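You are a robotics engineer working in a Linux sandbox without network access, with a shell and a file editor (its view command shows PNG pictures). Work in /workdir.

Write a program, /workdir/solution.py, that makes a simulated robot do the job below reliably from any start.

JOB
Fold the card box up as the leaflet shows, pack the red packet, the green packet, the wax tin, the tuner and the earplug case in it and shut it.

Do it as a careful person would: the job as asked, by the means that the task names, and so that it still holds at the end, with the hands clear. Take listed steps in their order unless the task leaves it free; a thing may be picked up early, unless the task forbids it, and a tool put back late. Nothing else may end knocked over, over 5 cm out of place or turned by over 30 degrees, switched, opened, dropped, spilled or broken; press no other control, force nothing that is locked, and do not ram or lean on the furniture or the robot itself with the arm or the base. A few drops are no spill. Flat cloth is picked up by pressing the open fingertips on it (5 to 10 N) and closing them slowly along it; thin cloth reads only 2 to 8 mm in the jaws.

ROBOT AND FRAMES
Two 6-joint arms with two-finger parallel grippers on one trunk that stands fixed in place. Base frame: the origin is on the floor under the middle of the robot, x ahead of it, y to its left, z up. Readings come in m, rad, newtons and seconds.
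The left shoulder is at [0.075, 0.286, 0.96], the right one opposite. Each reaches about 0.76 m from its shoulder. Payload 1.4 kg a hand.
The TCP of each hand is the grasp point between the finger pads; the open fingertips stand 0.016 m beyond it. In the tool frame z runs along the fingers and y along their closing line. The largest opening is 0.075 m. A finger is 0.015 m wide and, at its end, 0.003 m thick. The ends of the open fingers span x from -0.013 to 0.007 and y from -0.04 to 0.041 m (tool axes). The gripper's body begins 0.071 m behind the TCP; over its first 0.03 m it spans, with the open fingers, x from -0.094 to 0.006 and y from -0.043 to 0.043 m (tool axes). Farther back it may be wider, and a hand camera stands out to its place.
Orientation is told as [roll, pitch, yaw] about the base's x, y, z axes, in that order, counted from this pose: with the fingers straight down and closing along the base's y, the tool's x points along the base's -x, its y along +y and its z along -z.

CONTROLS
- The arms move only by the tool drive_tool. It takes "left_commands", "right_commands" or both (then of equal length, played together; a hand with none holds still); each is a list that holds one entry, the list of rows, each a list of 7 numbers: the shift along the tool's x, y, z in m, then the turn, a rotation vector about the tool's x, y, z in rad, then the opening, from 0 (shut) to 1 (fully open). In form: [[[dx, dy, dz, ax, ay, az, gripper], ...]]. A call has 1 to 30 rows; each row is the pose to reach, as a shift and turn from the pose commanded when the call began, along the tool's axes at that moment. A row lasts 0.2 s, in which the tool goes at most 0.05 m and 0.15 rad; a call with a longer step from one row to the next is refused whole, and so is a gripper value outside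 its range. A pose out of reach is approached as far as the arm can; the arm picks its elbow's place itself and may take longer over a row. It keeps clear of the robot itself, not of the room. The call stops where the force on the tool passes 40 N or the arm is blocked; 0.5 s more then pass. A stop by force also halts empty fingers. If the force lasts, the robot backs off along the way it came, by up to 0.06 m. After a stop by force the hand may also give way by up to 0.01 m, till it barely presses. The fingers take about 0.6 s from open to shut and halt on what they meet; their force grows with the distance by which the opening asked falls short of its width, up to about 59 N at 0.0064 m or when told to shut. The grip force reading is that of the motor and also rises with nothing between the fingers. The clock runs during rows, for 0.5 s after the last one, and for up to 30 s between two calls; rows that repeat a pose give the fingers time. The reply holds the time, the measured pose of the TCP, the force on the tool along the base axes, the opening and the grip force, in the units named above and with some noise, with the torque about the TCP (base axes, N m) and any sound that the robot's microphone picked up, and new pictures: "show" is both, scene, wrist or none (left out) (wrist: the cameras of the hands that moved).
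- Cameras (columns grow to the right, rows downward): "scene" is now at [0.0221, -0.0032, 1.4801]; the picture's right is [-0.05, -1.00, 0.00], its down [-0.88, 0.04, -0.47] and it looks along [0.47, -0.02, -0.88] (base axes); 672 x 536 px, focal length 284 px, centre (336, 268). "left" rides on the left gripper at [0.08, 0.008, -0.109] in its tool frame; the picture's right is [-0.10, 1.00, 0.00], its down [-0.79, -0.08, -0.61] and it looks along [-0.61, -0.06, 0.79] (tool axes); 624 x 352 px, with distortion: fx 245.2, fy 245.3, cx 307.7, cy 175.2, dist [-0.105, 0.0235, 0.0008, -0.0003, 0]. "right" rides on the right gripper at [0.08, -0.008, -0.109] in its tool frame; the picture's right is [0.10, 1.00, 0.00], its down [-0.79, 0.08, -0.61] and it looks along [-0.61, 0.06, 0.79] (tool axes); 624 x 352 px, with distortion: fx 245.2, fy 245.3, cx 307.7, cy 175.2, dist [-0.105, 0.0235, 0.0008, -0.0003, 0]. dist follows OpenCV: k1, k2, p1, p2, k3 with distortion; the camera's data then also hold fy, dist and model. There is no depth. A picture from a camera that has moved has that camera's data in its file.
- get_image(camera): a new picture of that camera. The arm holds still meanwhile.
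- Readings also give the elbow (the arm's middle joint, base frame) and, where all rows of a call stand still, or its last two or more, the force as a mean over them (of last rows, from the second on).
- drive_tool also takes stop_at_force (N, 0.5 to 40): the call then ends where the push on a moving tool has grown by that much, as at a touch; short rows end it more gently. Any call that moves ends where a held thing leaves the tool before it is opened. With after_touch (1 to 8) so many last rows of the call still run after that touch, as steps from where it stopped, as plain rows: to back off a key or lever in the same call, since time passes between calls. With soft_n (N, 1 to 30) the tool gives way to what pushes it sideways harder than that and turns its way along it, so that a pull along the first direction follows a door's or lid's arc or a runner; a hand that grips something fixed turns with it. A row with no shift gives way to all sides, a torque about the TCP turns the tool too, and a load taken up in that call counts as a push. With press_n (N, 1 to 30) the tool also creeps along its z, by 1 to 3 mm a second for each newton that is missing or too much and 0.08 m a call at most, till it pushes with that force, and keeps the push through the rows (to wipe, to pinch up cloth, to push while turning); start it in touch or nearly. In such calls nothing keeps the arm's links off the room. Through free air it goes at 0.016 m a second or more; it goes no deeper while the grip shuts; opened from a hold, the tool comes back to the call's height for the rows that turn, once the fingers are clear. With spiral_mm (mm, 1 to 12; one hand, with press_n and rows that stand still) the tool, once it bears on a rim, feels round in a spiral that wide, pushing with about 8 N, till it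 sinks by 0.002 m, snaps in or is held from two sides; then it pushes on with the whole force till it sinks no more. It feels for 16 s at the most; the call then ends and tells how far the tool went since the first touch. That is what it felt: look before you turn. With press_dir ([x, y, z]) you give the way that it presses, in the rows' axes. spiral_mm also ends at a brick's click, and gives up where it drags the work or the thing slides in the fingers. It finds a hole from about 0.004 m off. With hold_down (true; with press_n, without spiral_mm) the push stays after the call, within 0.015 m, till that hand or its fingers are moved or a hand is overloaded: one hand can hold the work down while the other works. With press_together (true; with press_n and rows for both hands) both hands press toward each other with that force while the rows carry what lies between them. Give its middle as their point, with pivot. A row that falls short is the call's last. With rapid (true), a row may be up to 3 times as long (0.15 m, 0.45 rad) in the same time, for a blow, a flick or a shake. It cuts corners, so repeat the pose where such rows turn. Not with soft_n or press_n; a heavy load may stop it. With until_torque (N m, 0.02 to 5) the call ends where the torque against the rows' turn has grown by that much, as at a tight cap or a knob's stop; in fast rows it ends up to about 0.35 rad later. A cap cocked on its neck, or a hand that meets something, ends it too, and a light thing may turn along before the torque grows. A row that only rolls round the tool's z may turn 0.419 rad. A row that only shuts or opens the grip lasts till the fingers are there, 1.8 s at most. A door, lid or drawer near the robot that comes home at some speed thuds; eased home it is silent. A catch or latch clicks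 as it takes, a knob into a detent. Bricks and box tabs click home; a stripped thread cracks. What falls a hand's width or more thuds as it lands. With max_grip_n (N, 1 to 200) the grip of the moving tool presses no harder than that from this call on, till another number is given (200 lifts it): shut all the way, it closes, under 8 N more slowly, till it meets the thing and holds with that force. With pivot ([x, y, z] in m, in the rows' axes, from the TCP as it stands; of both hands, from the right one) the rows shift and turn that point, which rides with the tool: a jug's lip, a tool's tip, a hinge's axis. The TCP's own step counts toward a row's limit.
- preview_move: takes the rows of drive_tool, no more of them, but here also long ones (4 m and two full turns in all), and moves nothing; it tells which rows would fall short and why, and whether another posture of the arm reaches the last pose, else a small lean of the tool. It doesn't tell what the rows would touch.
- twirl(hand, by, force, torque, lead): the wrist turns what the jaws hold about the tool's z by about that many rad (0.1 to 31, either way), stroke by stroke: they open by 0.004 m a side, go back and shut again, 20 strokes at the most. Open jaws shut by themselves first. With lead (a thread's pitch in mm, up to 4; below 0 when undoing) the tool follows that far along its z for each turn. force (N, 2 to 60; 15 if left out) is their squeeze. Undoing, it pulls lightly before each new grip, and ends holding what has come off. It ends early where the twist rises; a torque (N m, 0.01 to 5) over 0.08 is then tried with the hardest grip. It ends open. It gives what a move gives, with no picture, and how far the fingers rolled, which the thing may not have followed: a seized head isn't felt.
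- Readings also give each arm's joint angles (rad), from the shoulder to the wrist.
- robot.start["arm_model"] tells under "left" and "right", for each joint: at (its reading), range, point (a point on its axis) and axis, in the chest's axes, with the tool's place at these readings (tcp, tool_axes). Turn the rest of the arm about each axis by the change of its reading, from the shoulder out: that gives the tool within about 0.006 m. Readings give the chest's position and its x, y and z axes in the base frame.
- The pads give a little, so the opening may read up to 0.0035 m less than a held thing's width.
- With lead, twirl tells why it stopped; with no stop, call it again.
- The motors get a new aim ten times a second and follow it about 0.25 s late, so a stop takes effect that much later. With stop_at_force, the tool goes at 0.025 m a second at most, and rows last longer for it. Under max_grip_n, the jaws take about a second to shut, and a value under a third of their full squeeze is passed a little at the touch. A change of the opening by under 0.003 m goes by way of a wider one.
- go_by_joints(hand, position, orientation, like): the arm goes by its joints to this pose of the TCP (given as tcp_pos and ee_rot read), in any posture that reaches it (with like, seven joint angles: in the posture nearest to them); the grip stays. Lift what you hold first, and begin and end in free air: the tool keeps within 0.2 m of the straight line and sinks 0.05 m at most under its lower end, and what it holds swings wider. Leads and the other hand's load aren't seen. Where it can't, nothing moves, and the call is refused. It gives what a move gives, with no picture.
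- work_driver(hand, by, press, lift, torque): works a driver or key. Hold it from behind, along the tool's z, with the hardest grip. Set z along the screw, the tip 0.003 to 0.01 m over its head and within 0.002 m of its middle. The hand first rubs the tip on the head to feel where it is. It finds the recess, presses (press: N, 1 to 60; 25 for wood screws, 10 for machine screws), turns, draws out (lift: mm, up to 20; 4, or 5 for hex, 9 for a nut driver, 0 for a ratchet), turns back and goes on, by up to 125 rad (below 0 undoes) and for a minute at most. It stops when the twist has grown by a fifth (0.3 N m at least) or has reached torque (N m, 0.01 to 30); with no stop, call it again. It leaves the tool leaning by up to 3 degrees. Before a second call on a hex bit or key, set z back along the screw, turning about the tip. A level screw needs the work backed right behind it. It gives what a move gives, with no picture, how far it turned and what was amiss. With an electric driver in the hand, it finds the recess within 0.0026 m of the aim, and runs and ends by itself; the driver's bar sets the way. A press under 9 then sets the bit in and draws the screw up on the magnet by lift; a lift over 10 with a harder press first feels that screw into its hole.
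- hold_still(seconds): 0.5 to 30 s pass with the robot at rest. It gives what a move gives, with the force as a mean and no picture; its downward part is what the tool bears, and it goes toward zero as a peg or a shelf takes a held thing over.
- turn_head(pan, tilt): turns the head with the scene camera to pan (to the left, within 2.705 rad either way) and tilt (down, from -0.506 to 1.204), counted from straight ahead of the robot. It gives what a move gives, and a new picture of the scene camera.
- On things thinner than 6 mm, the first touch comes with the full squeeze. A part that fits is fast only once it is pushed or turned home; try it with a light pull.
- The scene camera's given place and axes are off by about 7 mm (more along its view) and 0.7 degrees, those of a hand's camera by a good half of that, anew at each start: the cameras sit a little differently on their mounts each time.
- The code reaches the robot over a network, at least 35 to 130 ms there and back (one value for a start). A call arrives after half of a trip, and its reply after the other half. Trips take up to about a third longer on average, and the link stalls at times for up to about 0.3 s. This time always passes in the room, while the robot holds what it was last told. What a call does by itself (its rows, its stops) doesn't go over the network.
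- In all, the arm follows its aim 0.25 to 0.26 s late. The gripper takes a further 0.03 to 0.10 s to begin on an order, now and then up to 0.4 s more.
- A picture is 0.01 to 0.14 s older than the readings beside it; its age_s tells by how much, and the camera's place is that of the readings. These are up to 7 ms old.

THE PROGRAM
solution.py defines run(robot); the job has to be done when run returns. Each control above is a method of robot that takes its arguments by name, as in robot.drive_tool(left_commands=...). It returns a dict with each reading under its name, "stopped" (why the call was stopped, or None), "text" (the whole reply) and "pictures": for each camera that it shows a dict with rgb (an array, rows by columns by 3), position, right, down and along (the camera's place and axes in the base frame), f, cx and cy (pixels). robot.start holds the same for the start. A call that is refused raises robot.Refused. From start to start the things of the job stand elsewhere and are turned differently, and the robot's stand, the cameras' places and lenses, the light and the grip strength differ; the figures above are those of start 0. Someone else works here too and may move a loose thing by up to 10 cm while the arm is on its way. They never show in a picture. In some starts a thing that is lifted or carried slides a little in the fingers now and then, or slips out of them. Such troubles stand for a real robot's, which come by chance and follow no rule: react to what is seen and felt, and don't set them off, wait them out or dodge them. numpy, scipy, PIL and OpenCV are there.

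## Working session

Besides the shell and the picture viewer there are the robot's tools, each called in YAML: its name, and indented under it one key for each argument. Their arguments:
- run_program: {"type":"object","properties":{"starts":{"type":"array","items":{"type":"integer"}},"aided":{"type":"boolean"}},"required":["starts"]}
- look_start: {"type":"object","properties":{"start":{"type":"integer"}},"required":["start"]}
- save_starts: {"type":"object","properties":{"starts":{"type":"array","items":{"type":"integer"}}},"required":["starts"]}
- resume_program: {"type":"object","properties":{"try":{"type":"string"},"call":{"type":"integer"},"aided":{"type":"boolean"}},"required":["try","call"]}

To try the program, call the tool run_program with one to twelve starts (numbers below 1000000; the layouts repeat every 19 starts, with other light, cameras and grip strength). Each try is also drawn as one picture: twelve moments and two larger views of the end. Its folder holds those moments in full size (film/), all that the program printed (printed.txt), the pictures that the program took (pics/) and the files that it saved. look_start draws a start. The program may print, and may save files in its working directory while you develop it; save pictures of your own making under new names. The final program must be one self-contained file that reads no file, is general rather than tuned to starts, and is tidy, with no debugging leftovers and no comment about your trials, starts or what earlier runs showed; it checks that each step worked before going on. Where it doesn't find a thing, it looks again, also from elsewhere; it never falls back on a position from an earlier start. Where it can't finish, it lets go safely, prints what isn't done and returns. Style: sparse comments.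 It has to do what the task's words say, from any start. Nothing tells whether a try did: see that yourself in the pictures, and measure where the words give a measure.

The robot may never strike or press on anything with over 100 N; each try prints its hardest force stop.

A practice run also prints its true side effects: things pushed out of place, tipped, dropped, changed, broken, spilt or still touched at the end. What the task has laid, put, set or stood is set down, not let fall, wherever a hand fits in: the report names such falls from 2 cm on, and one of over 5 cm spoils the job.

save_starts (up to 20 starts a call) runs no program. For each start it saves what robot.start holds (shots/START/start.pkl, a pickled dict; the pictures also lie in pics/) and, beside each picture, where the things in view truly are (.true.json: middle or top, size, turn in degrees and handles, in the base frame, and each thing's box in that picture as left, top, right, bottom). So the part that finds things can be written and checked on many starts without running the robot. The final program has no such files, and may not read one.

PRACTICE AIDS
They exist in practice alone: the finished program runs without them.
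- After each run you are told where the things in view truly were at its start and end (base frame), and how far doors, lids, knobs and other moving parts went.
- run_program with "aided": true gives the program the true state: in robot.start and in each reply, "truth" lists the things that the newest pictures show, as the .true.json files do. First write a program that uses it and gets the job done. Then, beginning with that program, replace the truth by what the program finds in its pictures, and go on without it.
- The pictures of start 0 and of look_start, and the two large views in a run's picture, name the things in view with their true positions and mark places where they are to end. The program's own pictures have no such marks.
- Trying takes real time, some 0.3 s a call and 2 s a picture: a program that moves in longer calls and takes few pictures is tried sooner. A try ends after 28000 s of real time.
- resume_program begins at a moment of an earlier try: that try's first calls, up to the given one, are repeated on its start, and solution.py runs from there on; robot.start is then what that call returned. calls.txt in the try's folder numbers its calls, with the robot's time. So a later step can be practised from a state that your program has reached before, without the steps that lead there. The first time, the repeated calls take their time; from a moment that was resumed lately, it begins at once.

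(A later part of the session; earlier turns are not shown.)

```bash
cd /workdir; sed -n 1,260p src/p6_job.py
```

```text
SETTING = 25
SIDES = {-1: 'left', 1: 'right'}
LOCKED = {'front': 89.5, 'top': 82, 'inner': 97, **{name: 89.5 for name in PANELS if name.endswith(('side', 'front ear'))}}


class Bench:
    """The hands, what is known of the box, and the moves that all folds share."""

    def __init__(self, robot):
        self.robot, self.hands = robot, Hands(robot)
        self.box = self.clutter = None
        self.working, self.further = [], collections.Counter()

    @property
    def left(self):
        return self.hands.arms['left']

    @property
    def right(self):
        return self.hands.arms['right']

    def achieve(self, what, creases, done, action, tries=12):
        """Repeat an action until its result is seen."""
        self.working = creases
        for _ in range(tries):
            if done():
                return
            mark(self, what)
            try:
                action()
            except Trouble as trouble:
                note('TROUBLE', str(trouble)[:70], trace(trouble))
                print(f'{what}: {trouble}')
                self.recover()
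        if not done():
            raise Failure(what)

    def recover(self):
        self.hands.withdraw()
        self.look()

    def expect(self, changes):
        self.box = self.box.changed(changes)

    def watch(self):
        for h in ('right', 'left'):
            self.hands.park(h)
        return [self.hands.picture(name) for name in ('scene', 'right', 'left')]

    def look(self, changes=None):
        """See how the box lies now; changes are the angles that the last move should have left."""
        fixed = LOCKED if self.hands.clicks else {}
        guess = self.box.changed({**(changes or {}), **fixed})
        moved = [*(self.working if changes is None else changes)] + ['back'] * int(guess['back'] > 15)
        unsure = [name for name in PANELS if name in moved and name not in fixed]
        loose = [name for name in PANELS if guess[name] > 35 and name not in (*unsure, *fixed, 'back', 'lid')]
        seen = track(self.watch(), guess, unsure, loose)
        self.box = seen.changed({name: (seen[name] + guess[name]) / 2 for name in unsure
                                 if abs(seen[name] - guess[name]) < 7 and name not in ('back', 'lid')})
        self.hands.headroom['left'] = self.box.height + 0.045

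    def find_flat(self):
        """Find the flat blank with the head's camera; tells how far it has moved."""
        hands, before = self.hands, self.box
        for h in sorted(hands.arms, key=lambda h: -abs(hands.pose(h)[0][1])):
            hands.park(h, aside=True)
        for pan in (0.1, 0.4, -0.3):
            if hands.head is None:
                self.robot.turn_head(pan=pan, tilt=1.1)
                hands.hold(1)
            view = hands.picture('scene')
            box, score = find_outline(view, Box(0.4, 0.2, 0), range(-180, 180, 3))
            if score > 0.45:
                break
        else:
            raise Failure('finding the blank')
        self.box = refine([view], box, {'x': 0.02, 'y': 0.02, 'yaw': 5}, (6, 4, 3, 2))
        if hands.head is None and align_camera(view, self.box, 0.007, 0.012, (4, 3, 2)) is not None:
            hands.head = view.eye, view.axes
        self.clutter = Clutter(view, self.box)
        note('flat', score, self.box.place * [1e3, 1e3, 1], off_first_station(self.left, self.box.place))
        return np.inf if before is None else np.linalg.norm(self.box.at(0, 200, 0) - before.at(0, 200, 0))

    def learn_arm(self, h):
        for _ in range(3):
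            try:
                calibrate(self.hands, h, self.box)
                good = True
            except Trouble as trouble:
                note('TROUBLE', trouble)
                print(trouble)
                good = False
            if self.find_flat() < 0.003 and good:
                return
            self.hands.arms[h].error = Arm.PRIOR.copy()
        raise Failure(f'gauging the {h} arm')

    def push_blank(self):
        """Push the flat blank by an edge, with the fingertips sliding lightly on the table."""
        path = []
        for tip in plan_push(self.left, self.box, self.clutter):
            lean = np.interp(np.linalg.norm((tip - self.left.root)[:2]), (0.43, 0.57), (0, 36))
            R = rz(self.left.bearing(tip)) @ ry(-lean) @ DOWN
            path.append(self.left.pushing((tip - R @ [0.005, 0, FINGERTIP], R, 0.001), -3 * UP, tip))
        self.hands.travel('left', raised(path[0], 0.025))
        self.hands.go('left', path[0], *path, speed=0.05, wait=2)
        self.hands.go('left', raised(path[-1], 0.04), speed=0.08)

    def lay_blank(self):
        for _ in range(20):
            if off_first_station(self.left, self.box.place) < 1:
                return
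            try:
                self.push_blank()
            except Trouble:
                self.hands.withdraw()
            self.find_flat()
        raise Failure('pushing the blank into reach')

    def crease(self, name, spot, length=0.0):
        return Crease(self.left, self.box, name, spot, length)

    def lift_flap(self, crease, to=55, spare=0.005):
        """One fingertip pins the card by the crease while the other hooks the flap's edge and lifts it."""
        hands, above = self.hands, crease.pinch(0, 0, 0.005)
        hands.travel('left', raised(crease.pinch(0, 0, spare), 0.008), 0.1)
        hands.settle('left', raised(above, 0.005))
        hands.go('left', crease.pinch(0, 4, 0.005), crease.pinch(0, 4), crease.pinch(0, 4), crease.pinch(0, 21), speed=0.04)
        hands.go('left', opened(crease.pinch(0, 21), 0.02), max_grip_n=12, wait=3)
        for angle in swing(10, to):
            hands.go('left', opened(crease.pinch(angle, min(21, 29 - angle / 4)), 0.02), turn=0.3)
            hooked = hands.gap('left') > crease.length - 0.012
            if not hooked:
                break
        note(' lift', angle, round(hands.gap('left') * 1e3))
        hands.go('left', crease.pinch(angle - 5, 0, 0.007), raised(crease.pinch(angle / 2, 0, 0.007), 0.07))
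        return hooked

    def grasp(self, *path):
        self.hands.go('left', *path, speed=0.06, max_grip_n=200, wait=4)
        if not 0.0008 < self.hands.gap('left') < 0.0055:
            raise Trouble('the card is not between the fingers')

    def take_flap(self, crease, rest):
        """Get the pads on both faces of a raised flap; returns its angle and the fingertips' radius."""
        hands, angle = self.hands, max(rest, 30 if crease.aloft else 36)
        edge = crease.place + crease.length * crease.ray(rest)
        overlap = min(crease.length - 0.014, 0.028, (edge[2] - TABLE - 0.008) / np.sin(np.radians(angle)))
        mouth = edge + crease.ray(angle + 90) * (0.005 if rest < 36 else 0)
        wide = 0.05 if crease.aloft else np.interp(rest, (45, 65), (0.026, 0.042))
        hands.travel('left', crease.hand(mouth + 0.02 * crease.ray(angle) + 0.03 * UP, max(angle, 50), wide), 0.1)
        hands.go('left', crease.hand(mouth + 0.015 * crease.ray(angle), angle, wide),
                 off_table(crease.hand(mouth - 0.004 * crease.ray(angle), angle, wide)),
                 off_table(crease.hand(mouth - overlap * crease.ray(angle), angle, wide - 0.004)), speed=0.06)
        self.grasp(*[off_table(crease.grip(angle, crease.length - overlap, gap)) for gap in (0.016, 0.008, 0)])
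        return angle, crease.length - overlap

    def let_go(self, h, gap=0.025):
        pose = opened(self.hands.aim(h), gap)
        self.hands.go(h, pose, pose, pose, backed(pose, 0.04))

    def fold_flap(self, name, spot, length, to, most, slant=None, dip=0):
        """Raise a flap, or bend a raised one so far over that it springs back to where it should stand."""
        # A raised lid is dipped while its flaps are bent, so that the box bears on the table.
        crease, dipped = (Crease(self.left, self.box.changed({'back': self.box['back'] - by}), name, spot, length, slant) for by in (0, dip))
        if not crease.aloft and length * np.sin(np.radians(self.box[name])) < 0.0135:
            self.lift_flap(crease)
            return self.look({name: 23 + self.box[name] / 2})
        start, radius = self.take_flap(crease, self.box[name])
        deep = length - radius > 0.018
        end = min(most, to + self.further[name]) if deep else 85
        self.hands.go('left', *[dipped.grip(a, radius) for a in swing(start, end)], wait=2)
        if deep:
            self.further[name] += 4
            for _ in range(self.further[name] // 4):
                self.hands.hold(SETTING)
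        note(' bent', self.robot.true.get(name))
        rest = sprung(end) + (10 if deep else 2)
        self.hands.go('left', *[dipped.grip(a, radius) for a in swing(end, rest)], crease.grip(rest, radius))
        self.let_go('left')
        self.look({name: sprung(end) + 9.5 * deep})

    def slide_box(self, *places):
        """Take the box by a standing side and slide it."""
        box, grips = self.box, []
        for (y, slant), s, flip in itertools.product(((0, 0), (25, 0), (50, 0), (45, 18), (45, -18)), SIDES, (1, -1)):
            name = f'{SIDES[s]} side'
            if box[name] > 55 and (y < 30 or box[f'{SIDES[s]} back ear'] < 20):
                crease, angle = self.crease(name, (91.5 * s, y), 0.045), np.clip(box[name] + 1, 80, 90)
                crease.flip = flip
                grips.append(crease.hand(crease.place + 0.02 * crease.ray(angle), angle, 0, slant))

        def ease(pose):
            return min(self.left.ease(pose), self.left.ease(backed(pose, 0.04)))
        paths = [self.left.as_far_as([grip, *carried(grip, box, places)], 0.045) for grip in grips]
        path = max(paths, key=lambda path: min(map(ease, path), default=-99) + 0.2 * len(path), default=[])
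        if not path:
            raise Trouble('no standing side is in reach to take the box by')
        grip = path[0]
        self.hands.travel('left', opened(backed(grip, 0.04), 0.03), 0.1)
        self.grasp(opened(grip, 0.03), grip)
        self.hands.go('left', *path, speed=0.12, turn=0.5, wait=1)
        p, R = self.hands.pose('left')
        turn = R @ grip[1].T
        self.expect(dict(zip(PLACE, (*(p + turn @ (box.at(0, 0, 0) - grip[0]))[:2], wrap(box['yaw'] + np.degrees(rotvec(turn)[2]))))))
        self.let_go('left')
        self.look({})

    def bring(self, place, within=0.02):
        """Slide the box to a place, round the other things, unless it lies there."""
        for _ in range(4):
            here = self.box.place
            way = place - here
            if np.linalg.norm(way[:2]) < within and abs(way[2]) < 350 * within:
                return
            goal = here + way / np.ceil(abs(way[2]) / 135 + 1e-6)

            def cost(aside):
                places = np.vstack([np.linspace(end, (here + goal) / 2 + aside, 6) for end in (here, goal)])
                return self.clutter.crowding(places, self.box.rim()).sum() + np.linalg.norm(aside) + (places[-1, 0] < 0.3)
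            aside = min((vec(x, y, 0) for x in (0, -0.04) for y in (0, -0.04, 0.04) if abs(way[2]) > 40 or x == y == 0), key=cost)
            self.slide_box((here + goal) / 2 + aside, goal)

    def near_arm(self, x, y, yaw, least=0.295):
        """A place for the box, following the left arm's own offset but keeping off the robot."""
        return vec(max(x + self.left.error[6], least + self.left.drift[0]), y + self.left.error[7], yaw)

    def pin(self, h, y, press):
        """Shut fingertips pin the card, leaning toward their own arm."""
        crease = Crease(self.hands.arms[h], self.box, *(('back', (-15, y)) if h == 'left' else ('front', (10, y))), 0)
        pose = crease.hand(crease.place + 0.003 * UP, 48, 0, 0)
        self.hands.travel(h, raised(pose, 0.02), 0.1)
        self.hands.go(h, pose, crease.arm.pushing(pose, -press * UP, crease.place), speed=0.08)
        return pose


class Folder(Bench):
    """The folds of the leaflet."""

    def fold_side(self, s):
        name = f'{SIDES[s]} side'
        if s > 0:
            self.bring(station(self.left, (91.5, 20), -22, 0.31 + self.left.tucked, -90), 0.035)
        elif self.box[name] < 12 and off_first_station(self.left, self.box.place) > 1.25:
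            self.lay_blank()
        self.fold_flap(name, (91.5 * s, 20), 0.045, 140, 143)

    def swing_ear(self, side, end):
        """One fingertip pins the flat wall while the other swings the ear in."""
        self.bring(self.near_arm(0.315, 0.17, -68) if end > 0 else self.near_arm(0.35, 0.19, 10))
        box, hands, name = self.box, self.hands, f"{SIDES[side]} {'back' if end > 0 else 'front'} ear"
        pin = box.at(35 * side, 92 if end > 0 else -108, 3)

        def compass(angle, press):
            foot = pin - 0.0001 * press * UP
            span = box.at((91.5 - 40 * np.sin(np.radians(angle))) * side, (68.5 + 40 * np.cos(np.radians(angle))) * end, 3) - pin
            span += np.interp(angle, (70, 105), (0.14, 0.45)) * np.linalg.norm(span) * UP
            closing = unit(span)
```

```bash
cd /workdir; sed -n 260,500p src/p6_job.py; cat t55.py
```

```text
            closing = unit(span)
            pose = tip_pose(foot + span / 2, unit(closing * closing[2] - UP), -side * end * closing, np.linalg.norm(span))
            return self.left.pushing(pose, -press * UP, foot)
        arc = swing(0, (140 if end > 0 else 120) + min(self.further[name], 8))
        hands.travel('left', raised(compass(-26, 0), 0.05), 0.1)
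        hands.go('left', raised(compass(-26, 0), 0.008), speed=0.08, max_grip_n=200)
        hands.go('left', compass(-26, 16), *[compass(a, 16) for a in arc], speed=0.05, turn=0.5, wait=2)
        self.further[name] += 4
        hands.hold(SETTING)
        note(' swung', self.robot.true.get(name))
        hands.go('left', *[compass(a, 16) for a in swing(arc[-1], 48)], compass(48, 0), raised(compass(48, 0), 0.07), speed=0.1)
        self.look({name: 93 if end > 0 else 76})

    def curl_front(self):
        """Bend the crease at the top of the front wall while that wall is pinned flat."""
        self.bring(station(self.left, (-22, -116.5), -20, 0.3, 8))
        if self.box['top'] + self.box['inner'] < 13:
            crease = self.crease('top', (-22, -116.5), 0.0495)
            # A fingertip on the narrow top strip would leave all of the bend to the next crease.
            crease.inset = 0.005
            lifted = self.lift_flap(crease, 48)
            self.expect({'inner': 5})
            self.look({'top': 10})
            if not lifted:
                return
        hands, crease = self.hands, Crease(self.right, self.box, 'top', (50, -116.5), 0.0495)
        crease.flip = 1

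        def curling(angle, push, radius=0.03, gap=0.02):
            tip = crease.place + radius * crease.ray(angle) + 0.002 * crease.ray(angle - 90)
            return self.right.pushing(crease.hand(tip + gap / 2 * crease.ray(130), 40, gap, -12), push * crease.ray(angle + 90), tip)
        held = self.pin('left', -104, 20)
        hands.travel('right', backed(curling(1, 0, 0.06, 0.05), 0.05), 0.1)
        hands.go('right', curling(1, 0, 0.06, 0.05), speed=0.05, max_grip_n=200)
        # A crease that has given is soft, and too hard a push then slides off the flap.
        soft = self.box['top'] + self.box['inner'] > 29
        push = 4.5 + self.further['soft top'] % 3 * 2 if soft else 8 + min(self.further['top'], 1)
        self.further['soft top' if soft else 'top'] += 1
        hands.go('right', curling(2, 0, 0.046, 0.045), curling(12, 1, 0.038, 0.038), curling(25, push / 2 - 1, 0.033, 0.028),
                 curling(42, push - 1.5, 0.032), *[curling(a, push, 0.032) for a in (55, 70)],
                 *[curling(a, min(push, 6.5)) for a in range(85, 131, 15)], speed=0.07, wait=2)
        hands.hold(10)
        note(' curled', self.robot.true.get('top'), self.robot.true.get('inner'), push)
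        hands.go('right', curling(100, 2), curling(70, 0), backed(curling(60, 0), 0.04))
        hands.go('left', held, backed(held, 0.06))
        self.expect({'inner': 10})
        self.look({'top': 66})

    def hold_side(self, side, press):
        """The left hand grips a side, sets it upright and holds the box down by it."""
        crease = self.crease(f'{SIDES[side]} side', (91.5 * side, 58), 0.045)
        *leaning, upright = (crease.hand(crease.place + 0.024 * crease.ray(a), a, 0, 25 * side * crease.flip) for a in range(80, 93, 2))
        start = max(leaning, key=lambda pose: min(0.1, self.left.margin(*backed(pose, 0.04)[:2])))
        self.hands.travel('left', opened(backed(start, 0.04), 0.03), 0.1)
        self.hands.go('left', opened(start, 0.03), start, max_grip_n=200, wait=3)
        self.hands.go('left', self.left.pushing(upright, -press * UP - crease.way, upright[0]), speed=0.08)
        return upright

    def seat_front(self):
        """Press on the standing double wall until its tabs drop into their slots, squeezing it again if need be."""
        hands, crease = self.hands, self.crease('front', (0, -68))

        def over(height, gap, turn=0):
            return crease.place + (height + FINGERTIP) * UP, rz(self.box['yaw'] + turn) @ DOWN, gap
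        if self.further['front']:
            hands.travel('left', over(0.06, 0.04), 0.1)
            hands.go('left', over(0.008, 0.04), speed=0.06, max_grip_n=200)
            hands.go('left', over(0.008, 0), wait=6)
            hands.go('left', *[over(0.008, 0.04)] * 4, over(0.06, 0.04))
        self.further['front'] += 1
        ridge = over(0.046, 0.07, -90)
        hands.travel('left', raised(ridge, 0.02), 0.1)
        hands.go('left', ridge, self.left.pushing(ridge, -18 * UP, ridge[0]), speed=0.04, wait=4)
        hands.go('left', ridge, raised(ridge, 0.04), speed=0.08)
        self.look()

    def roll_front(self):
        """Raise the front wall, roll the inner wall over the ears and squeeze its tabs home."""
        if self.box['front'] > 72:
            return self.seat_front()
        if self.box['front'] < 13:
            self.bring(station(self.left, (-22, -116.5), -20, 0.3, 8), 0.05)
            self.lift_flap(self.crease('front', (-18, -71.5), 0.047), spare=0.02)
            return self.look({'front': 22})
        self.bring(self.near_arm(0.36, 0.16, -20), 0.015)
        hands, crease = self.hands, Crease(self.right, self.box, 'front', (30, -71.5), 0.045)
        crease.flip, rest = 1, max(22, self.box['front'])

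        def raising(front, push):
            tip = crease.place + np.interp(rest, (22, 35), (0.038, 0.033)) * crease.ray(front) + 0.002 * crease.ray(front - 90)
            return self.right.pushing(crease.hand(tip + 0.035 * crease.ray(130), 40, 0.07, -5), push * crease.ray(front + 95), tip)

        def rolling(top, inner, angle):
            tip, across = on_inner_wall(crease, 90, top, inner, 0.031, CARD / 2), crease.ray(angle - 90)
            gap = (CARD / 2 - (tip - crease.place) @ crease.way) / (across @ crease.way)
            return crease.hand(tip + gap / 2 * across, angle, gap, -18)

        def astride(height, width, gap, slant=-18):
            return crease.hand(crease.place + height * UP - (width - CARD) / 2 * crease.way, 88, gap, slant)

        def lean(pose, push, press, **options):
            hands.go('right', self.right.pushing(pose, -push * crease.way - press * UP, pose[0]), speed=0.06, **options)
        held = self.pin('left', 35, 18)
        hands.travel('right', backed(raising(rest - 10, 0), 0.06), 0.1)
        hands.go('right', raising(rest - 10, 0), speed=0.08, max_grip_n=200)
        hands.go('right', *[raising(a, np.interp(a - rest, (2, 18, 66), (2.5, 5, 7.8))) for a in swing(rest + 2, 88, 16)], speed=0.06)
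        if np.linalg.norm(hands.pose('right')[0] - raising(88, 0)[0]) > 0.028:
            raise Trouble('the finger slid off the front wall')
        lean(rolling(65, 12, 50), 7, 2)
        lean(rolling(80, 15, 58), 6, 6)
        hands.go('left', held)
        hands.go('left', self.hold_side(-1, 0))
        self.let_go('left')
        held = self.hold_side(1, 8)
        note(' held', self.robot.news())
        lean(rolling(90, 30, 76), 2, 4)
        lean(rolling(90, 60, 88), 2, 4)
        lean(astride(0.006, 0.034, 0.034), 2, 4, wait=3)
        lean(astride(0.006, 0.034, 0.034), 2, 0)
        lean(astride(0.006, 0.012, 0), 1, 0, wait=5)
        for slant in (-8, -22, -8, -18):
            lean(astride(0.007, 0.01, 0, slant), 1, 0)
        note(' squeezed', hands.gap('right') * 1e3, self.robot.news())
        lean(astride(0.007, 0.01, 0), 1, 0, max_grip_n=10, wait=5)
        hands.move({'right': [astride(0.007, 0.01, 0)], 'left': [held]})
        self.let_go('left')
        self.let_go('right', 0.04)
        self.look({'front': 88, 'top': 72, 'inner': 105})

    def fold_tuck(self):
        self.bring(self.near_arm(0.33, 0.13, -5, 0.31), 0.02)
        self.fold_flap('flap', (-20, 249.5), 0.0375, 118, 126, slant=8, dip=max(0, self.box['back'] - 32))

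    def fold_wing(self, s):
        self.bring(station(self.left, (86.5 * s, 155), -22 if s > 0 else -4, 0.45, -90), 0.015)
        self.fold_flap(f'{SIDES[s]} wing', (86.5 * s, 187), 0.038, 151, 153, slant=0, dip=3)

    def lid_spot(self, hinge, back, lid, radius):
        return hinge.place + 0.045 * hinge.ray(back) + radius * hinge.ray(back + lid) + CARD / 2 * hinge.ray(back + lid - 90)

    def tipping(self, back, lid, push, radius=0.115, gap=0.0):
        """A left fingertip on the outside of the lid."""
        hinge = self.crease('back', (-10, 71.5))
        tip = self.lid_spot(hinge, back, lid, radius)
        return self.left.pushing(hinge.hand(tip + gap / 2 * hinge.ray(-50), 40, gap, 10), push * hinge.ray(back + lid + 100), tip)

    def stand_lid(self):
        """Reach behind the open lid and push it upright."""
        back, lid = self.box['back'], self.box['lid']
        self.hands.travel('left', self.tipping(back, lid - 9, 0, 0.17), 0.2)
        self.hands.go('left', self.tipping(back, lid - 9, 0),
                      *[self.tipping(a, lid, 1.2) for a in swing(back, 91)], speed=0.1)

    def raise_back(self):
        """Prise up the lid's end, lift the lid by it, or push it on until the back wall stands."""
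        if self.box['back'] < 15 and self.box['flap'] < 21:
            self.bring(station(self.left, (-20, 249.5), 12, 0.29, 0), 0.03)
            self.lift_flap(self.crease('flap', (-20, 249.5), 0.0375))
            return self.look({'flap': 23 + self.box['flap'] / 2})
        self.bring(self.near_arm(0.33, 0.15, -5, 0.31), 0.025)
        hands, start = self.hands, self.box['back']
        crease = self.crease('back', (-20, 71.5))

        def grip(back):
            return crease.hand(crease.place + 0.178 * crease.ray(back) + radius * crease.ray(back + flap), back + flap, 0, end.slant)
        held = self.pin('right', 0, 9)
        if start < 15:
            end = self.crease('flap', (-20, 249.5), 0.0375)
            flap, radius = self.take_flap(end, self.box['flap'])
            arc = self.left.as_far_as(map(grip, swing(30, 64, 4)))
            hands.go('left', *map(grip, swing(start, 30)), *arc, wait=2)
            hands.hold(SETTING)
            hands.go('left', *arc[::-1], grip(30))
            self.let_go('left')
        else:
            self.stand_lid()
            hands.go('left', self.tipping(92, 10, 1.5), wait=2)
            hands.hold(SETTING)
            note(' up', self.robot.true.get('back'), self.robot.true.get('lid'))
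            away = [self.tipping(a, 0, 0) for a in swing(92, 40)] + [self.tipping(40, 0, 0, r) for r in (0.14, 0.155, 0.17, 0.18)]
            hands.go('left', *self.left.as_far_as(away), speed=0.1)
        hands.go('right', held, backed(held, 0.09))
        self.look({'back': 22 if start < 15 else 46})

    def shut(self):
        """The left hand folds the lid down and backs the box while the right pushes the flap in."""
        hands, rest, start = self.hands, self.box['flap'], min(self.box['lid'], 35)
        hinge, wall = self.crease('back', (-10, 71.5)), Crease(self.right, self.box, 'front', (-10, -71.5), 0)

        def on_lid(lid, push, backing=0):
            tip = self.lid_spot(hinge, 90, lid, 0.062)
            span = hinge.place + 0.004 * hinge.way + 0.0355 * UP - tip
            pose = hinge.hand(tip + span / 2, 90 + np.degrees(np.arcsin(unit(span)[2])), np.linalg.norm(span), 10)
            return self.left.pushing(pose, push * hinge.ray(lid + 180) - backing * hinge.way, tip)

        def on_flap(lid, flap, push):
            total = 90 + lid + flap
            tip = hinge.place + 0.045 * UP + 0.133 * hinge.ray(90 + lid) + 0.023 * hinge.ray(total) + 0.003 * hinge.ray(total - 90)
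            return self.right.pushing(wall.hand(tip, 42, 0, 0), push * hinge.ray(total + 90), tip)
        stop = wall.hand(wall.place + 0.034 * UP + 0.004 * wall.way, 42, 0, 0)
        hands.travel('right', backed(stop, 0.03), 0.1)
        hands.go('right', stop)
        self.stand_lid()
        hands.move({'left': [self.tipping(90, start + (35 - start) * t, 1 + 2 * t, 0.115 - 0.053 * t, 0.07 * t) for t in np.linspace(0, 1, 5)]
                    + [on_lid(a, 3) for a in swing(43, 63)],
                    'right': [self.right.pushing(stop, -1.5 * wall.way, stop[0])]}, speed=0.08)
        hands.go('right', backed(stop, 0.04), raised(backed(stop, 0.04), 0.05), on_flap(63, rest - 35, 0))
        hands.go('right', on_flap(63, rest - 5, 0))
        for flap in (85, 100, 118):
            push = max(0, flap - rest) / 9
            hands.move({'left': [on_lid(63, 3, 0.7 * push)], 'right': [on_flap(63, flap, push)]}, speed=0.06)
        note(' pushed', self.robot.news())
        for lid in (70, 79):
            hands.move({'left': [on_lid(lid, 6, 0.7 * push)], 'right': [on_flap(lid, 118, push)]}, speed=0.04)
        hands.move({'left': [on_lid(80, 5)], 'right': [on_flap(79, 100, 0), backed(on_flap(77, 90, 0), 0.06)]}, speed=0.08)
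        for push in range(4, 13, 2):
            hands.go('left', on_lid(90, push), speed=0.05, wait=5)
            if hands.pose('left')[0][2] < on_lid(90, 0)[0][2] + 0.001:
                break
        hands.hold(SETTING)
        hands.go('left', on_lid(90, 0), backed(opened(on_lid(90, 0), OPENING), 0.12), speed=0.06)
        self.look({'back': 88, 'lid': 92, 'flap': 87})

    def fold_up(self):
        def fold(name, least, action, *arguments):
            self.achieve(f'folding the {name}', [name], lambda: self.box[name] > least - max(0, self.further[name] - 8),
                         lambda: action(*arguments))
        for s in SIDES:
            fold(f'{SIDES[s]} side', 75, self.fold_side, s)
        for s in (1, -1):
            fold(f'{SIDES[s]} front ear', 63, self.swing_ear, s, -1)
        self.achieve('bending the top of the front wall', ['top'], lambda: self.box['top'] + self.box['inner'] > 58, self.curl_front)
        self.achieve('locking the front wall', ['front', 'top', 'inner'],
                     lambda: self.hands.clicks and self.further['front'], self.roll_front)
        for s in (1, -1):
            fold(f'{SIDES[s]} back ear', 87, self.swing_ear, s, 1)
        fold('back', 35, self.raise_back)
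        for s in (1, -1):
            fold(f'{SIDES[s]} wing', 83.5, self.fold_wing, s)
        fold('flap', 58, self.fold_tuck)
import glob,re,pickle,sys
for d in sorted(glob.glob('runs/*')):
    try: L=open(d+'/trace.txt').read().split('\n')
    except: continue
    if d<'runs/'+sys.argv[1]: continue
    st={}; o=[]; first=None
    for l in L:
        w=l.split()
        if len(w)<2: continue
        if w[1].startswith('shut') and first is None: first=int(w[0])
        st.update(re.findall(r' (\w+)=(-?\d+)',l))
        if w[1].startswith('shut') and ' l(' in l and ' r(' in l and len(o)<7: o.append((st.get('lid'),re.search(r' l\(.*?,(-?\d+)\)',l)[1],st.get('rbe'),st.get('lbe'),st.get('flap')))
    if len(o)==7:
        F=[f for f in sorted(glob.glob(d+'/look*.pkl')) if int(f[-7:-4])<first]
        t=pickle.load(open(F[-1],'rb'))['true'] if F else None
        print(d[5:],t and ' '.join(f'{t[k]:.1f}' for k in('right side','left side','right wing','left wing','right back ear','left back ear','yaw')),'|',*['/'.join(o[i][:2]) for i in (0,3,4,5,6) if o[i][0]],'ears',*o[0][2:4],'flap',o[5][4])
```

```bash
cd /workdir; python t55.py 102; grep -n "shut\|stand_lid" runs/104_start413/trace.txt | sed -n 1,24p; echo; grep -n "shut\|stand_lid" runs/104_start411/trace.txt | sed -n 1,24p
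```

```text
104_start401 90.7 89.6 89.0 88.0 91.6 91.4 -7.7 | 66/56 71/57 79/52 88/47 88/46 ears 99 99 flap 107
104_start405 90.6 88.9 88.2 88.5 86.5 95.2 -7.8 | 64/57 64/57 72/52 83/47 86/46 ears 92 96 flap 119
104_start406 90.5 89.1 87.9 87.0 86.3 98.6 -7.0 | 63/57 63/58 71/54 82/47 86/46 ears 91 99 flap 118
104_start411 89.8 89.6 88.8 88.8 87.2 95.5 -6.0 | 65/56 65/57 73/52 84/48 86/46 ears 93 96 flap 114
104_start413 90.5 89.6 87.8 88.5 89.2 96.3 -5.8 | 54/67 54/67 60/64 69/59 69/58 ears 97 97 flap 130
104_start415 89.7 89.2 88.3 89.1 88.2 94.4 -6.4 | 64/57 64/57 74/53 84/47 88/46 ears 93 95 flap 116
263:383 stand_lid:409 l(-8,282,58) e(2,2,5) F(1,0,1) g0.1/39 
264:384 stand_lid:410 l(-11,71,159) e(1,4,-3) F(0,4,0) g0.1/39 y=135 yaw=1 back=81 lid=9 z=4 tilt=3
396:567 shut:460 r(-7,-97,58) e(3,1,3) F(1,-1,3) g0.1/25 
397:568 shut:461 r(-10,-76,36) e(0,-0,0) F(-2,-4,3) g0.1/25 
398:569 stand_lid:409 l(-10,260,109) e(-0,3,0) F(1,2,1) g0.4/37 
399:570 stand_lid:410 l(-9,71,161) e(2,4,-2) F(5,4,-2) g0.4/38 lid=6
400:571 shut:463 l(-9,45,67) e(5,-2,15) F(0,5,10) g70.5/0 r(-9,-73,38) e(0,-2,-2) F(-1,-2,1) g0.1/25 back=91 rbe=97 lid=54
401:572 shut:466 r(-9,-67,108) e(1,3,2) F(-2,-2,2) g0.1/25 
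402:573 shut:467 r(-9,-65,100) e(1,2,6) F(-1,-2,1) g0.1/24 flap=77
403:574 shut:470 l(-9,44,67) e(6,0,14) F(-2,4,9) g70.3/0 r(-9,-60,93) e(1,0,4) F(-1,-3,3) g0.1/25 flap=90
404:575 shut:470 l(-9,43,67) e(7,3,13) F(-3,4,10) g70.3/0 r(-9,-53,89) e(1,-3,-1) F(-1,-4,1) g0.1/26 flap=102
405:576 shut:470 l(-8,43,67) e(8,7,11) F(-4,4,10) g70.3/0 r(-8,-45,88) e(-1,-11,-12) F(-2,-5,0) g0.1/25 flap=117
406:577 shut:473 l(-8,40,64) e(12,4,16) F(0,7,13) g69.7/1 r(-7,-44,78) e(-1,-8,-11) F(-0,-2,0) g0.1/25 lid=60 flap=126
407:578 shut:473 l(-8,38,59) e(11,3,17) F(0,5,13) g68.4/1 r(-8,-46,61) e(-2,-10,-11) F(-0,-2,1) g0.1/25 lid=69 flap=130
408:579 shut:474 l(-8,40,58) e(10,-7,18) F(-0,2,15) g67.7/0 r(-9,-109,93) e(1,2,-1) F(2,3,-1) g0.1/25 rbe=90 flap=64
409:580 shut:476 l(-8,39,53) e(9,-8,17) F(-2,0,11) g66.7/0 lid=80
410:581 shut:476 l(-8,40,52) e(12,-11,19) F(-2,0,14) g66.6/0 
411:582 shut:476 l(-8,42,52) e(16,-12,22) F(-1,-0,16) g66.6/0 back=89 lid=83 flap=59
412:583 shut:476 l(-8,43,51) e(20,-13,24) F(-2,0,17) g66.6/0 back=86 lbe=89 lid=86 flap=53
413:584 shut:476 l(-8,44,51) e(23,-16,26) F(-1,0,20) g66.6/0 
414:586 shut:480 l(-33,62,157) e(-2,0,-2) F(0,0,0) g74.6/0 back=60 lid=57 flap=60
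417:592 shut:460 r(-7,-97,58) e(3,0,2) F(-1,-2,2) g0.1/6 
418:593 shut:461 r(-12,-76,36) e(-2,-1,1) F(-2,-3,2) g0.1/6 
419:594 stand_lid:409 l(-10,86,189) e(0,2,3) F(-2,-1,0) g0.2/40 

230:339 stand_lid:409 l(-9,279,59) e(1,1,1) F(3,5,-1) g0.0/43 
231:340 stand_lid:410 l(-10,71,159) e(1,3,-4) F(2,3,0) g0.0/42 y=129 yaw=0 rs=89 back=82 lid=9 z=4
372:532 shut:460 r(-8,-98,59) e(2,0,3) F(-2,-2,3) g0.0/0 
373:533 shut:461 r(-9,-78,37) e(1,-2,1) F(-2,-2,3) g0.0/0 
374:534 stand_lid:409 l(-10,256,116) e(0,2,2) F(2,3,-0) g0.2/44 
375:535 stand_lid:410 l(-10,70,160) e(1,2,-2) F(4,4,-1) g0.2/43 lid=5
376:536 shut:463 l(-10,45,56) e(4,-2,3) F(4,3,-0) g70.3/0 r(-8,-74,38) e(0,-3,-1) F(-0,-1,1) g0.0/0 rbe=93 back=91 lid=65
377:537 shut:466 r(-10,-73,106) e(-0,-2,-0) F(-2,-3,2) g0.0/1 
378:538 shut:467 r(-11,-69,94) e(-1,-3,-0) F(-1,-1,1) g0.0/1 
379:539 shut:470 l(-10,44,56) e(5,-0,2) F(2,2,-0) g70.3/0 r(-11,-64,90) e(-1,-3,1) F(-1,-1,1) g0.0/0 
380:540 shut:470 l(-10,44,55) e(5,3,1) F(-1,-1,2) g70.3/1 r(-11,-59,86) e(-2,-9,-4) F(1,-3,0) g0.0/0 rbe=90 flap=85
381:541 shut:470 l(-10,43,57) e(6,6,0) F(1,5,2) g70.2/0 r(-11,-52,86) e(-4,-19,-14) F(-3,-6,0) g0.0/1 flap=107
382:542 shut:473 l(-11,43,52) e(9,5,4) F(-0,5,4) g70.1/0 r(-11,-54,71) e(-5,-18,-17) F(1,-4,1) g0.0/0 lid=73 flap=114
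383:543 shut:473 l(-11,41,48) e(8,4,5) F(-1,4,4) g68.8/0 r(-11,-56,52) e(-6,-20,-20) F(-0,-5,1) g0.0/1 back=87 lid=84
384:544 shut:474 l(-11,43,46) e(7,-5,6) F(1,0,2) g69.0/0 r(-8,-110,95) e(2,1,-0) F(-0,-0,-1) g0.0/1 lbe=89 lid=86 flap=91
385:545 shut:476 l(-11,44,42) e(6,-4,5) F(-1,1,3) g66.8/0 lid=95
386:547 shut:480 l(-32,62,156) e(-1,-0,-3) F(-0,-0,-1) g74.7/0 flap=84
```

```bash
cd /workdir; tail -22 runs/104_start413/log.txt; sed -n 417,460p runs/104_start413/trace.txt | cut -c1-190; ls runs/104_start413/film | head -30; cat S.sh L.sh T.sh; cat sweep.py dry.py
```

```text
  tuner 1.46 [ 406. -155.] 156 [1.37, 0.03, -48.0, 10.0, 84.0, 10.0]
  grip 29.4 25.7 [ 1.6 -1.  -0.8]
  put 29.4 [1.1 0.2 1.2]
  >  !top-10 !inner+10
  seen [ 54.9 -26.9] 0.0 true [ 55.4 -29.4   0. ] 89.0
@543 packing the earplug case
  earpl 1.85 [ 338. -198.] 156 [1.17, 0.04, 45.0, 0.0, 84.0, 0.0]
  earpl 1.59 [ 339. -198.] 64 [1.37, 0.04, 43.0, 0.0, 84.0, 0.0]
  grip 39.9 25.7 [-1.  -0.8 -1.6]
  put 39.8 [ 1.5  0.7 -0.4]
  >  !top-10
  seen [-50.8 -30.2] 1.82 true [-50.  -31.4   0. ] 2.0
@566 shutting the lid
 pushed back=91 rbe=97 lid=55 flap=117
  > back=52 rbe=89 lbe=88 lid=52 flap=61 !y+8 !top-10 !inner+10 !back-29 !lid+35 !flap-36 !lbe+6
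@591 shutting the lid
 pushed back=91 lid=82 flap=56
  > x=356 y=149 back=86 flap=52 !x+6 !top-10 !inner+10 !flap+35 !lbe+5
@616 shutting the lid
 pushed back=82 lid=63 flap=59
  > y=165 yaw=-9 back=86 lid=81 flap=49 !x+6 !y+6 !top-10 !back+12 !flap+15
END 641 calls 1495 s wall 69 s cpu
592 shut:460 r(-7,-97,58) e(3,0,2) F(-1,-2,2) g0.1/6 
593 shut:461 r(-12,-76,36) e(-2,-1,1) F(-2,-3,2) g0.1/6 
594 stand_lid:409 l(-10,86,189) e(0,2,3) F(-2,-1,0) g0.2/40 
595 stand_lid:410 l(-6,-39,63) e(5,3,13) F(-3,7,10) g0.2/40 back=91 lid=82 flap=56
596 shut:463 l(-9,29,75) e(5,-17,22) F(0,-0,10) g69.2/0 r(-10,-77,32) e(-1,-5,-7) F(-1,-1,-1) g0.1/6 back=86 lid=85
597 shut:466 r(-9,-64,127) e(1,-0,4) F(-3,-3,1) g0.1/7 
598 shut:467 r(-9,-67,117) e(1,2,4) F(1,0,2) g0.1/6 
599 shut:470 l(-10,24,75) e(8,-8,17) F(1,2,7) g69.7/0 r(-11,-55,88) e(0,-0,-0) F(-2,-2,1) g0.1/6 back=90
600 shut:470 l(-10,24,75) e(8,-5,16) F(1,-0,6) g69.7/0 r(-7,-40,98) e(2,-1,-0) F(-3,-2,2) g0.1/6 lid=82
601 shut:470 l(-10,22,76) e(10,-3,14) F(1,3,7) g69.8/0 r(-5,-21,116) e(1,-4,-3) F(-1,-1,-2) g0.1/7 
602 shut:473 l(-10,20,71) e(12,-3,19) F(-0,3,12) g69.7/0 r(-2,-17,115) e(2,1,4) F(-1,-0,0) g0.1/6 flap=53
603 shut:473 l(-10,18,66) e(10,-4,19) F(-1,2,13) g67.8/0 r(-1,-16,99) e(1,1,0) F(-2,-2,3) g0.1/6 flap=49
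604 shut:474 l(-9,23,64) e(9,-23,24) F(-2,-2,14) g67.4/0 r(-8,-109,94) e(2,2,-1) F(-0,0,-4) g0.1/7 back=87 lid=89 flap=34
605 shut:476 l(-9,22,58) e(8,-24,22) F(-2,-3,14) g67.1/0 
606 shut:476 l(-9,23,58) e(11,-26,25) F(-2,-3,16) g66.4/0 
607 shut:476 l(-9,23,57) e(15,-29,27) F(-3,-3,18) g66.4/0 
608 shut:476 l(-9,24,57) e(19,-31,29) F(-1,-4,20) g66.3/0 
609 shut:476 l(-9,24,57) e(22,-34,32) F(-1,-4,22) g66.3/0 
611 shut:480 l(-34,62,156) e(-3,-0,-3) F(-1,-1,-1) g75.0/0 x=356 y=149 lid=81 flap=52
612 watch:49 r(-42,-290,189) e(1,2,2) F(1,1,1) g74.8/0 
613 watch:49 l(-90,280,169) e(-3,-1,3) F(1,1,1) g75.0/0 
617 shut:460 r(-7,-99,61) e(3,-1,6) F(-1,-3,3) g0.1/16 
618 shut:461 r(-8,-79,39) e(2,-3,4) F(-2,-2,3) g0.1/17 
619 stand_lid:409 l(-8,-86,100) e(1,3,3) F(0,0,1) g0.1/40 
620 stand_lid:410 l(-11,-43,66) e(1,-1,10) F(-0,1,5) g0.1/40 lid=86 flap=40
621 shut:463 l(-7,31,91) e(7,-13,38) F(-1,6,17) g69.3/0 r(-8,-75,38) e(1,-5,-2) F(-1,-2,1) g0.1/16 back=77 lid=61 flap=53 rw=87
622 shut:466 r(-9,-69,99) e(1,-0,-1) F(-2,-4,1) g0.1/16 
623 shut:467 r(-11,-64,87) e(-1,-1,-3) F(-1,-3,1) g0.1/16 back=79
624 shut:470 l(-7,29,88) e(7,-16,36) F(-1,1,15) g69.3/0 r(-10,-62,88) e(0,-0,-1) F(-1,-1,-0) g0.1/16 
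625 shut:470 l(-7,28,87) e(7,-13,34) F(-0,1,15) g69.3/0 r(-10,-54,87) e(-0,-1,-1) F(2,-1,2) g0.1/16 
626 shut:470 l(-7,27,87) e(9,-10,32) F(0,2,15) g69.3/0 r(-10,-49,86) e(-1,-11,-10) F(-4,-6,1) g0.1/16 back=82 lid=63 flap=59
627 shut:473 l(-7,24,83) e(13,-13,37) F(-0,3,22) g69.5/0 r(-9,-48,77) e(-2,-8,-7) F(0,-2,-0) g0.1/17 flap=69
628 shut:473 l(-8,19,75) e(13,-18,34) F(-2,1,20) g67.8/0 r(-9,-54,52) e(-3,-13,-14) F(2,-1,-2) g0.1/16 back=84 lid=71 flap=72
629 shut:474 l(-7,23,65) e(11,-22,24) F(-1,-2,12) g67.7/0 r(-7,-108,94) e(3,3,-0) F(1,1,-1) g0.1/17 back=87 lid=88 flap=40
630 shut:476 l(-7,22,59) e(9,-24,23) F(-0,-4,14) g66.5/0 
631 shut:476 l(-7,22,58) e(13,-26,25) F(-3,-4,16) g66.5/0 
632 shut:476 l(-7,23,58) e(16,-28,28) F(-0,-4,17) g66.4/0 flap=38
633 shut:476 l(-7,23,57) e(20,-29,30) F(-1,-4,19) g66.4/0 
634 shut:476 l(-7,24,57) e(23,-31,32) F(-2,-5,22) g65.9/0 flap=35
636 shut:480 l(-32,61,159) e(-1,-1,-0) F(-0,-1,-2) g74.8/0 y=165 yaw=-9 lid=81 flap=49
637 watch:49 r(-30,-306,187) e(1,3,1) F(-1,1,1) g74.8/0 
638 watch:49 l(-112,262,168) e(1,0,3) F(1,1,1) g74.8/0 
00_0s.png
01_84s.png
02_261s.png
03_500s.png
04_678s.png
05_858s.png
06_1062s.png
07_1204s.png
08_1318s.png
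09_1392s.png
10_1472s.png
11_1691s.png
for d in $(ls -d /workdir/runs/* | tail -${1:-1}); do echo "== $(basename $d): $(grep '^@' $d/log.txt | cut -d' ' -f2- | sed -E 's/packing the //; s/ the (top of the )?front wall//' | uniq -c | awk '{n=$1; $1=""; k=substr($0,2); e=1; if(k~/side|bending|^back/) e=2; if(k~/flap|wing|locking/) e=3; if(n!=e) printf "%s x%d, ",k,n}') flats $(grep -c ^flat $d/log.txt)"; grep -E 'TROUBLE|ERR|unreach|missing' $d/log.txt | sed -E 's/  +/ /g; s/the force on the tool passed its limit a?/FORCE/' | cut -c1-150 | uniq -c | head -8; echo $(grep '  seen' $d/log.txt | sed -E 's/.*true//; s/\.[0-9]? */ /g; s/ +/ /g; s/\[ /[/; s/ \]/]/') '|' $(tail -3 $d/log.txt | grep -v ERR); done
for d in $(ls -d /workdir/runs/* | tail -${1:-1}); do echo "== $(basename $d)"; sed -E 's/  +/ /g; s/\[ /[/g' $d/log.txt; done
awk -v a=$2 -v b=$3 '$1>=a && $1<=b' /workdir/runs/$1/trace.txt | cut -c1-${4:-260}
"""dry runs with the arms' errors of all layouts and with larger made-up ones"""
import dev,traceback,sys,io,contextlib,multiprocessing
from dev import *
dev.MODE[0]='dry'; dev.Hands.picture=lambda s,n:None
dev.note=lambda *a:a[0] in('unreachable','TROUBLE') and print(*a)
E=pickle.load(open('errs.pkl','rb'))
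def made(d,side,roll=0,lean=0):
    e=Arm.PRIOR.copy(); e[3]=np.radians(d); e[4]=np.radians(lean); e[5]=np.radians(roll); e[13]=.075
    a=Arm(side); a.error=e; p=vec(.35,.25*a.side,.8); e[6:9]-=a.real(p,DOWN)[0]-p; return e
for d in (-11,-8,-6,6,8,11): E[f'd{d}']=[made(d,'left'),made(d,'right')]
for d in (-7,7): E[f'r{d}']=[made(0,'left',d),made(0,'right',d)]
for d in (-4,4): E[f'l{d}']=[made(0,'left',0,d),made(0,'right',0,d)]
_bring=Bench.bring
def bring(s,place,within=.02):
    _bring(s,place,within); d=(s.box.place-place)*[1e3,1e3,1]
    if np.abs(d).max()>8 and 'roll_front' not in str(where()): print('OFF',d.round(),where()[-1])
Bench.bring=bring
def one(k):
    out=io.StringIO()
    with contextlib.redirect_stdout(out):
        r=dev.Fake(); robot=dev.Spy(r); dev.DONE.clear()
        try:
            J=begin(robot); J.clutter=Clutter.__new__(Clutter); J.clutter.distance=np.ones((200,260))
            for h,e in zip(('left','right'),E[k]): J.hands.arms[h].error=r.arms[h].error=e
            J.box=Box(*station(J.left,(-91.5,20),-13,.335,-92))
            J.fold_up(); J.find_goods()
            for n in GOODS: r.held=GOODS[n][0][1]/1e3; J.further[n]=4; J.pack(n)
            J.fill(); J.close(); print('ok',robot.n)
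        except Exception as e: print('DRY ERR',[f'{f.name}:{f.lineno}' for f in traceback.extract_tb(e.__traceback__)][1:],repr(e))
    L=list(dict.fromkeys(re.sub(r"['\[\],]",'',l)[:150] for l in out.getvalue().split('\n') if l))
    return f'{k}: '+' | '.join(L[:9]+L[9:][-1:])
if __name__=='__main__':
    keys=[k for k in E if str(k) in sys.argv[1:]] or list(E)
    with multiprocessing.Pool(2) as P:
        for l in P.imap(one,keys): print(l,flush=True)
import dev,traceback
from dev import *
dev.MODE[0]='dry'; dev.Hands.picture=lambda s,n:None
dev.note=lambda *a:a[0] in('unreachable','TROUBLE') and print(*a)
r=dev.Fake(); robot=dev.Spy(r)
try:
    J=begin(robot); J.box=Box(.37,.17,-97); J.clutter=Clutter.__new__(Clutter); J.clutter.distance=np.ones((200,260))
    J.fold_up(); J.find_goods()
    for n in GOODS: r.held=GOODS[n][0][1]/1e3; J.pack(n)
    J.fill(); J.close(); print('dry ok',r.rows*.2,'s',robot.n,'calls')
except Exception as e: print('DRY ERR',[f'{f.name}:{f.lineno}' for f in traceback.extract_tb(e.__traceback__)][1:],repr(e))
```

```bash
cd /workdir; cat t53.py t54.py; nproc
```

```text
import sys,dev
from dev import *
from multiprocessing import Pool
def load(f):
    d=pickle.load(open(f,'rb')); V=[]
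    for v in d['views']:
        w=View({**v['meta'],'rgb':cv2.imdecode(v['png'],1)}); w.eye,w.axes=v['eye'],v['axes']; w.hidden=np.float32(np.unpackbits(v['hidden'])[:w.light.size].reshape(w.light.shape)); V.append(w)
    return d,V
def one(f):
    d=pickle.load(open(f,'rb'))
    if not d['true'] or not 30<d['prior']['back']<60 or d['true']['back']>60: return []
    d,V=load(f); ch=d['changes'] or {}; g=Box(**d['prior']).changed(ch); t=d['true']; o=[]
    for un in (list(ch),[*ch,'back']):
        loose=[n for n in PANELS if g[n]>35 and n not in(*un,*LOCKED,'back','lid')]
        b=track(V,g,un,loose); o.append([(b['x']-t['x'])*1e3,(b['y']-t['y'])*1e3,b['yaw']-t['yaw'],b['back']-t['back'],sum(b[k]-t[k] for k in ch)])
    return [(f[5:],list(ch),np.array(o))]
if __name__=='__main__':
    F=sorted(sum((glob.glob(f'runs/{a}*/look*.pkl') for a in sys.argv[1:]),[]))
    R=sum(Pool(2).map(one,F,4),[]); E=np.array([r[2] for r in R]); print(len(R),'\n',E.mean(0),'\n',E.std(0),'\n',np.abs(E).max(0))
    for r in R:
        if r[0][:3]>'102': print(r[0],r[1],*r[2])
import sys
from t53 import *
ims=[]
for f in sys.argv[1:]:
    d,V=load(f); b=Box(**d['true']); row=[]
    for v,r in zip(V,(120,200,240)):
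        c=v.project(b.at(0,20,45)); I=cv2.resize(cv2.getRectSubPix(np.uint8(v.rgb),(r,r),tuple(map(float,c))),(400,400),interpolation=cv2.INTER_CUBIC)
        row.append(I if r==120 else I[::-1,::-1])
    ims.append(np.hstack(row)); print({k:round(v,1) for k,v in d['true'].items() if k in('back','lid','flap','left wing','right wing')},d['fresh'])
cv2.imwrite('view/m.png',np.vstack(ims)[...,::-1])
2
```

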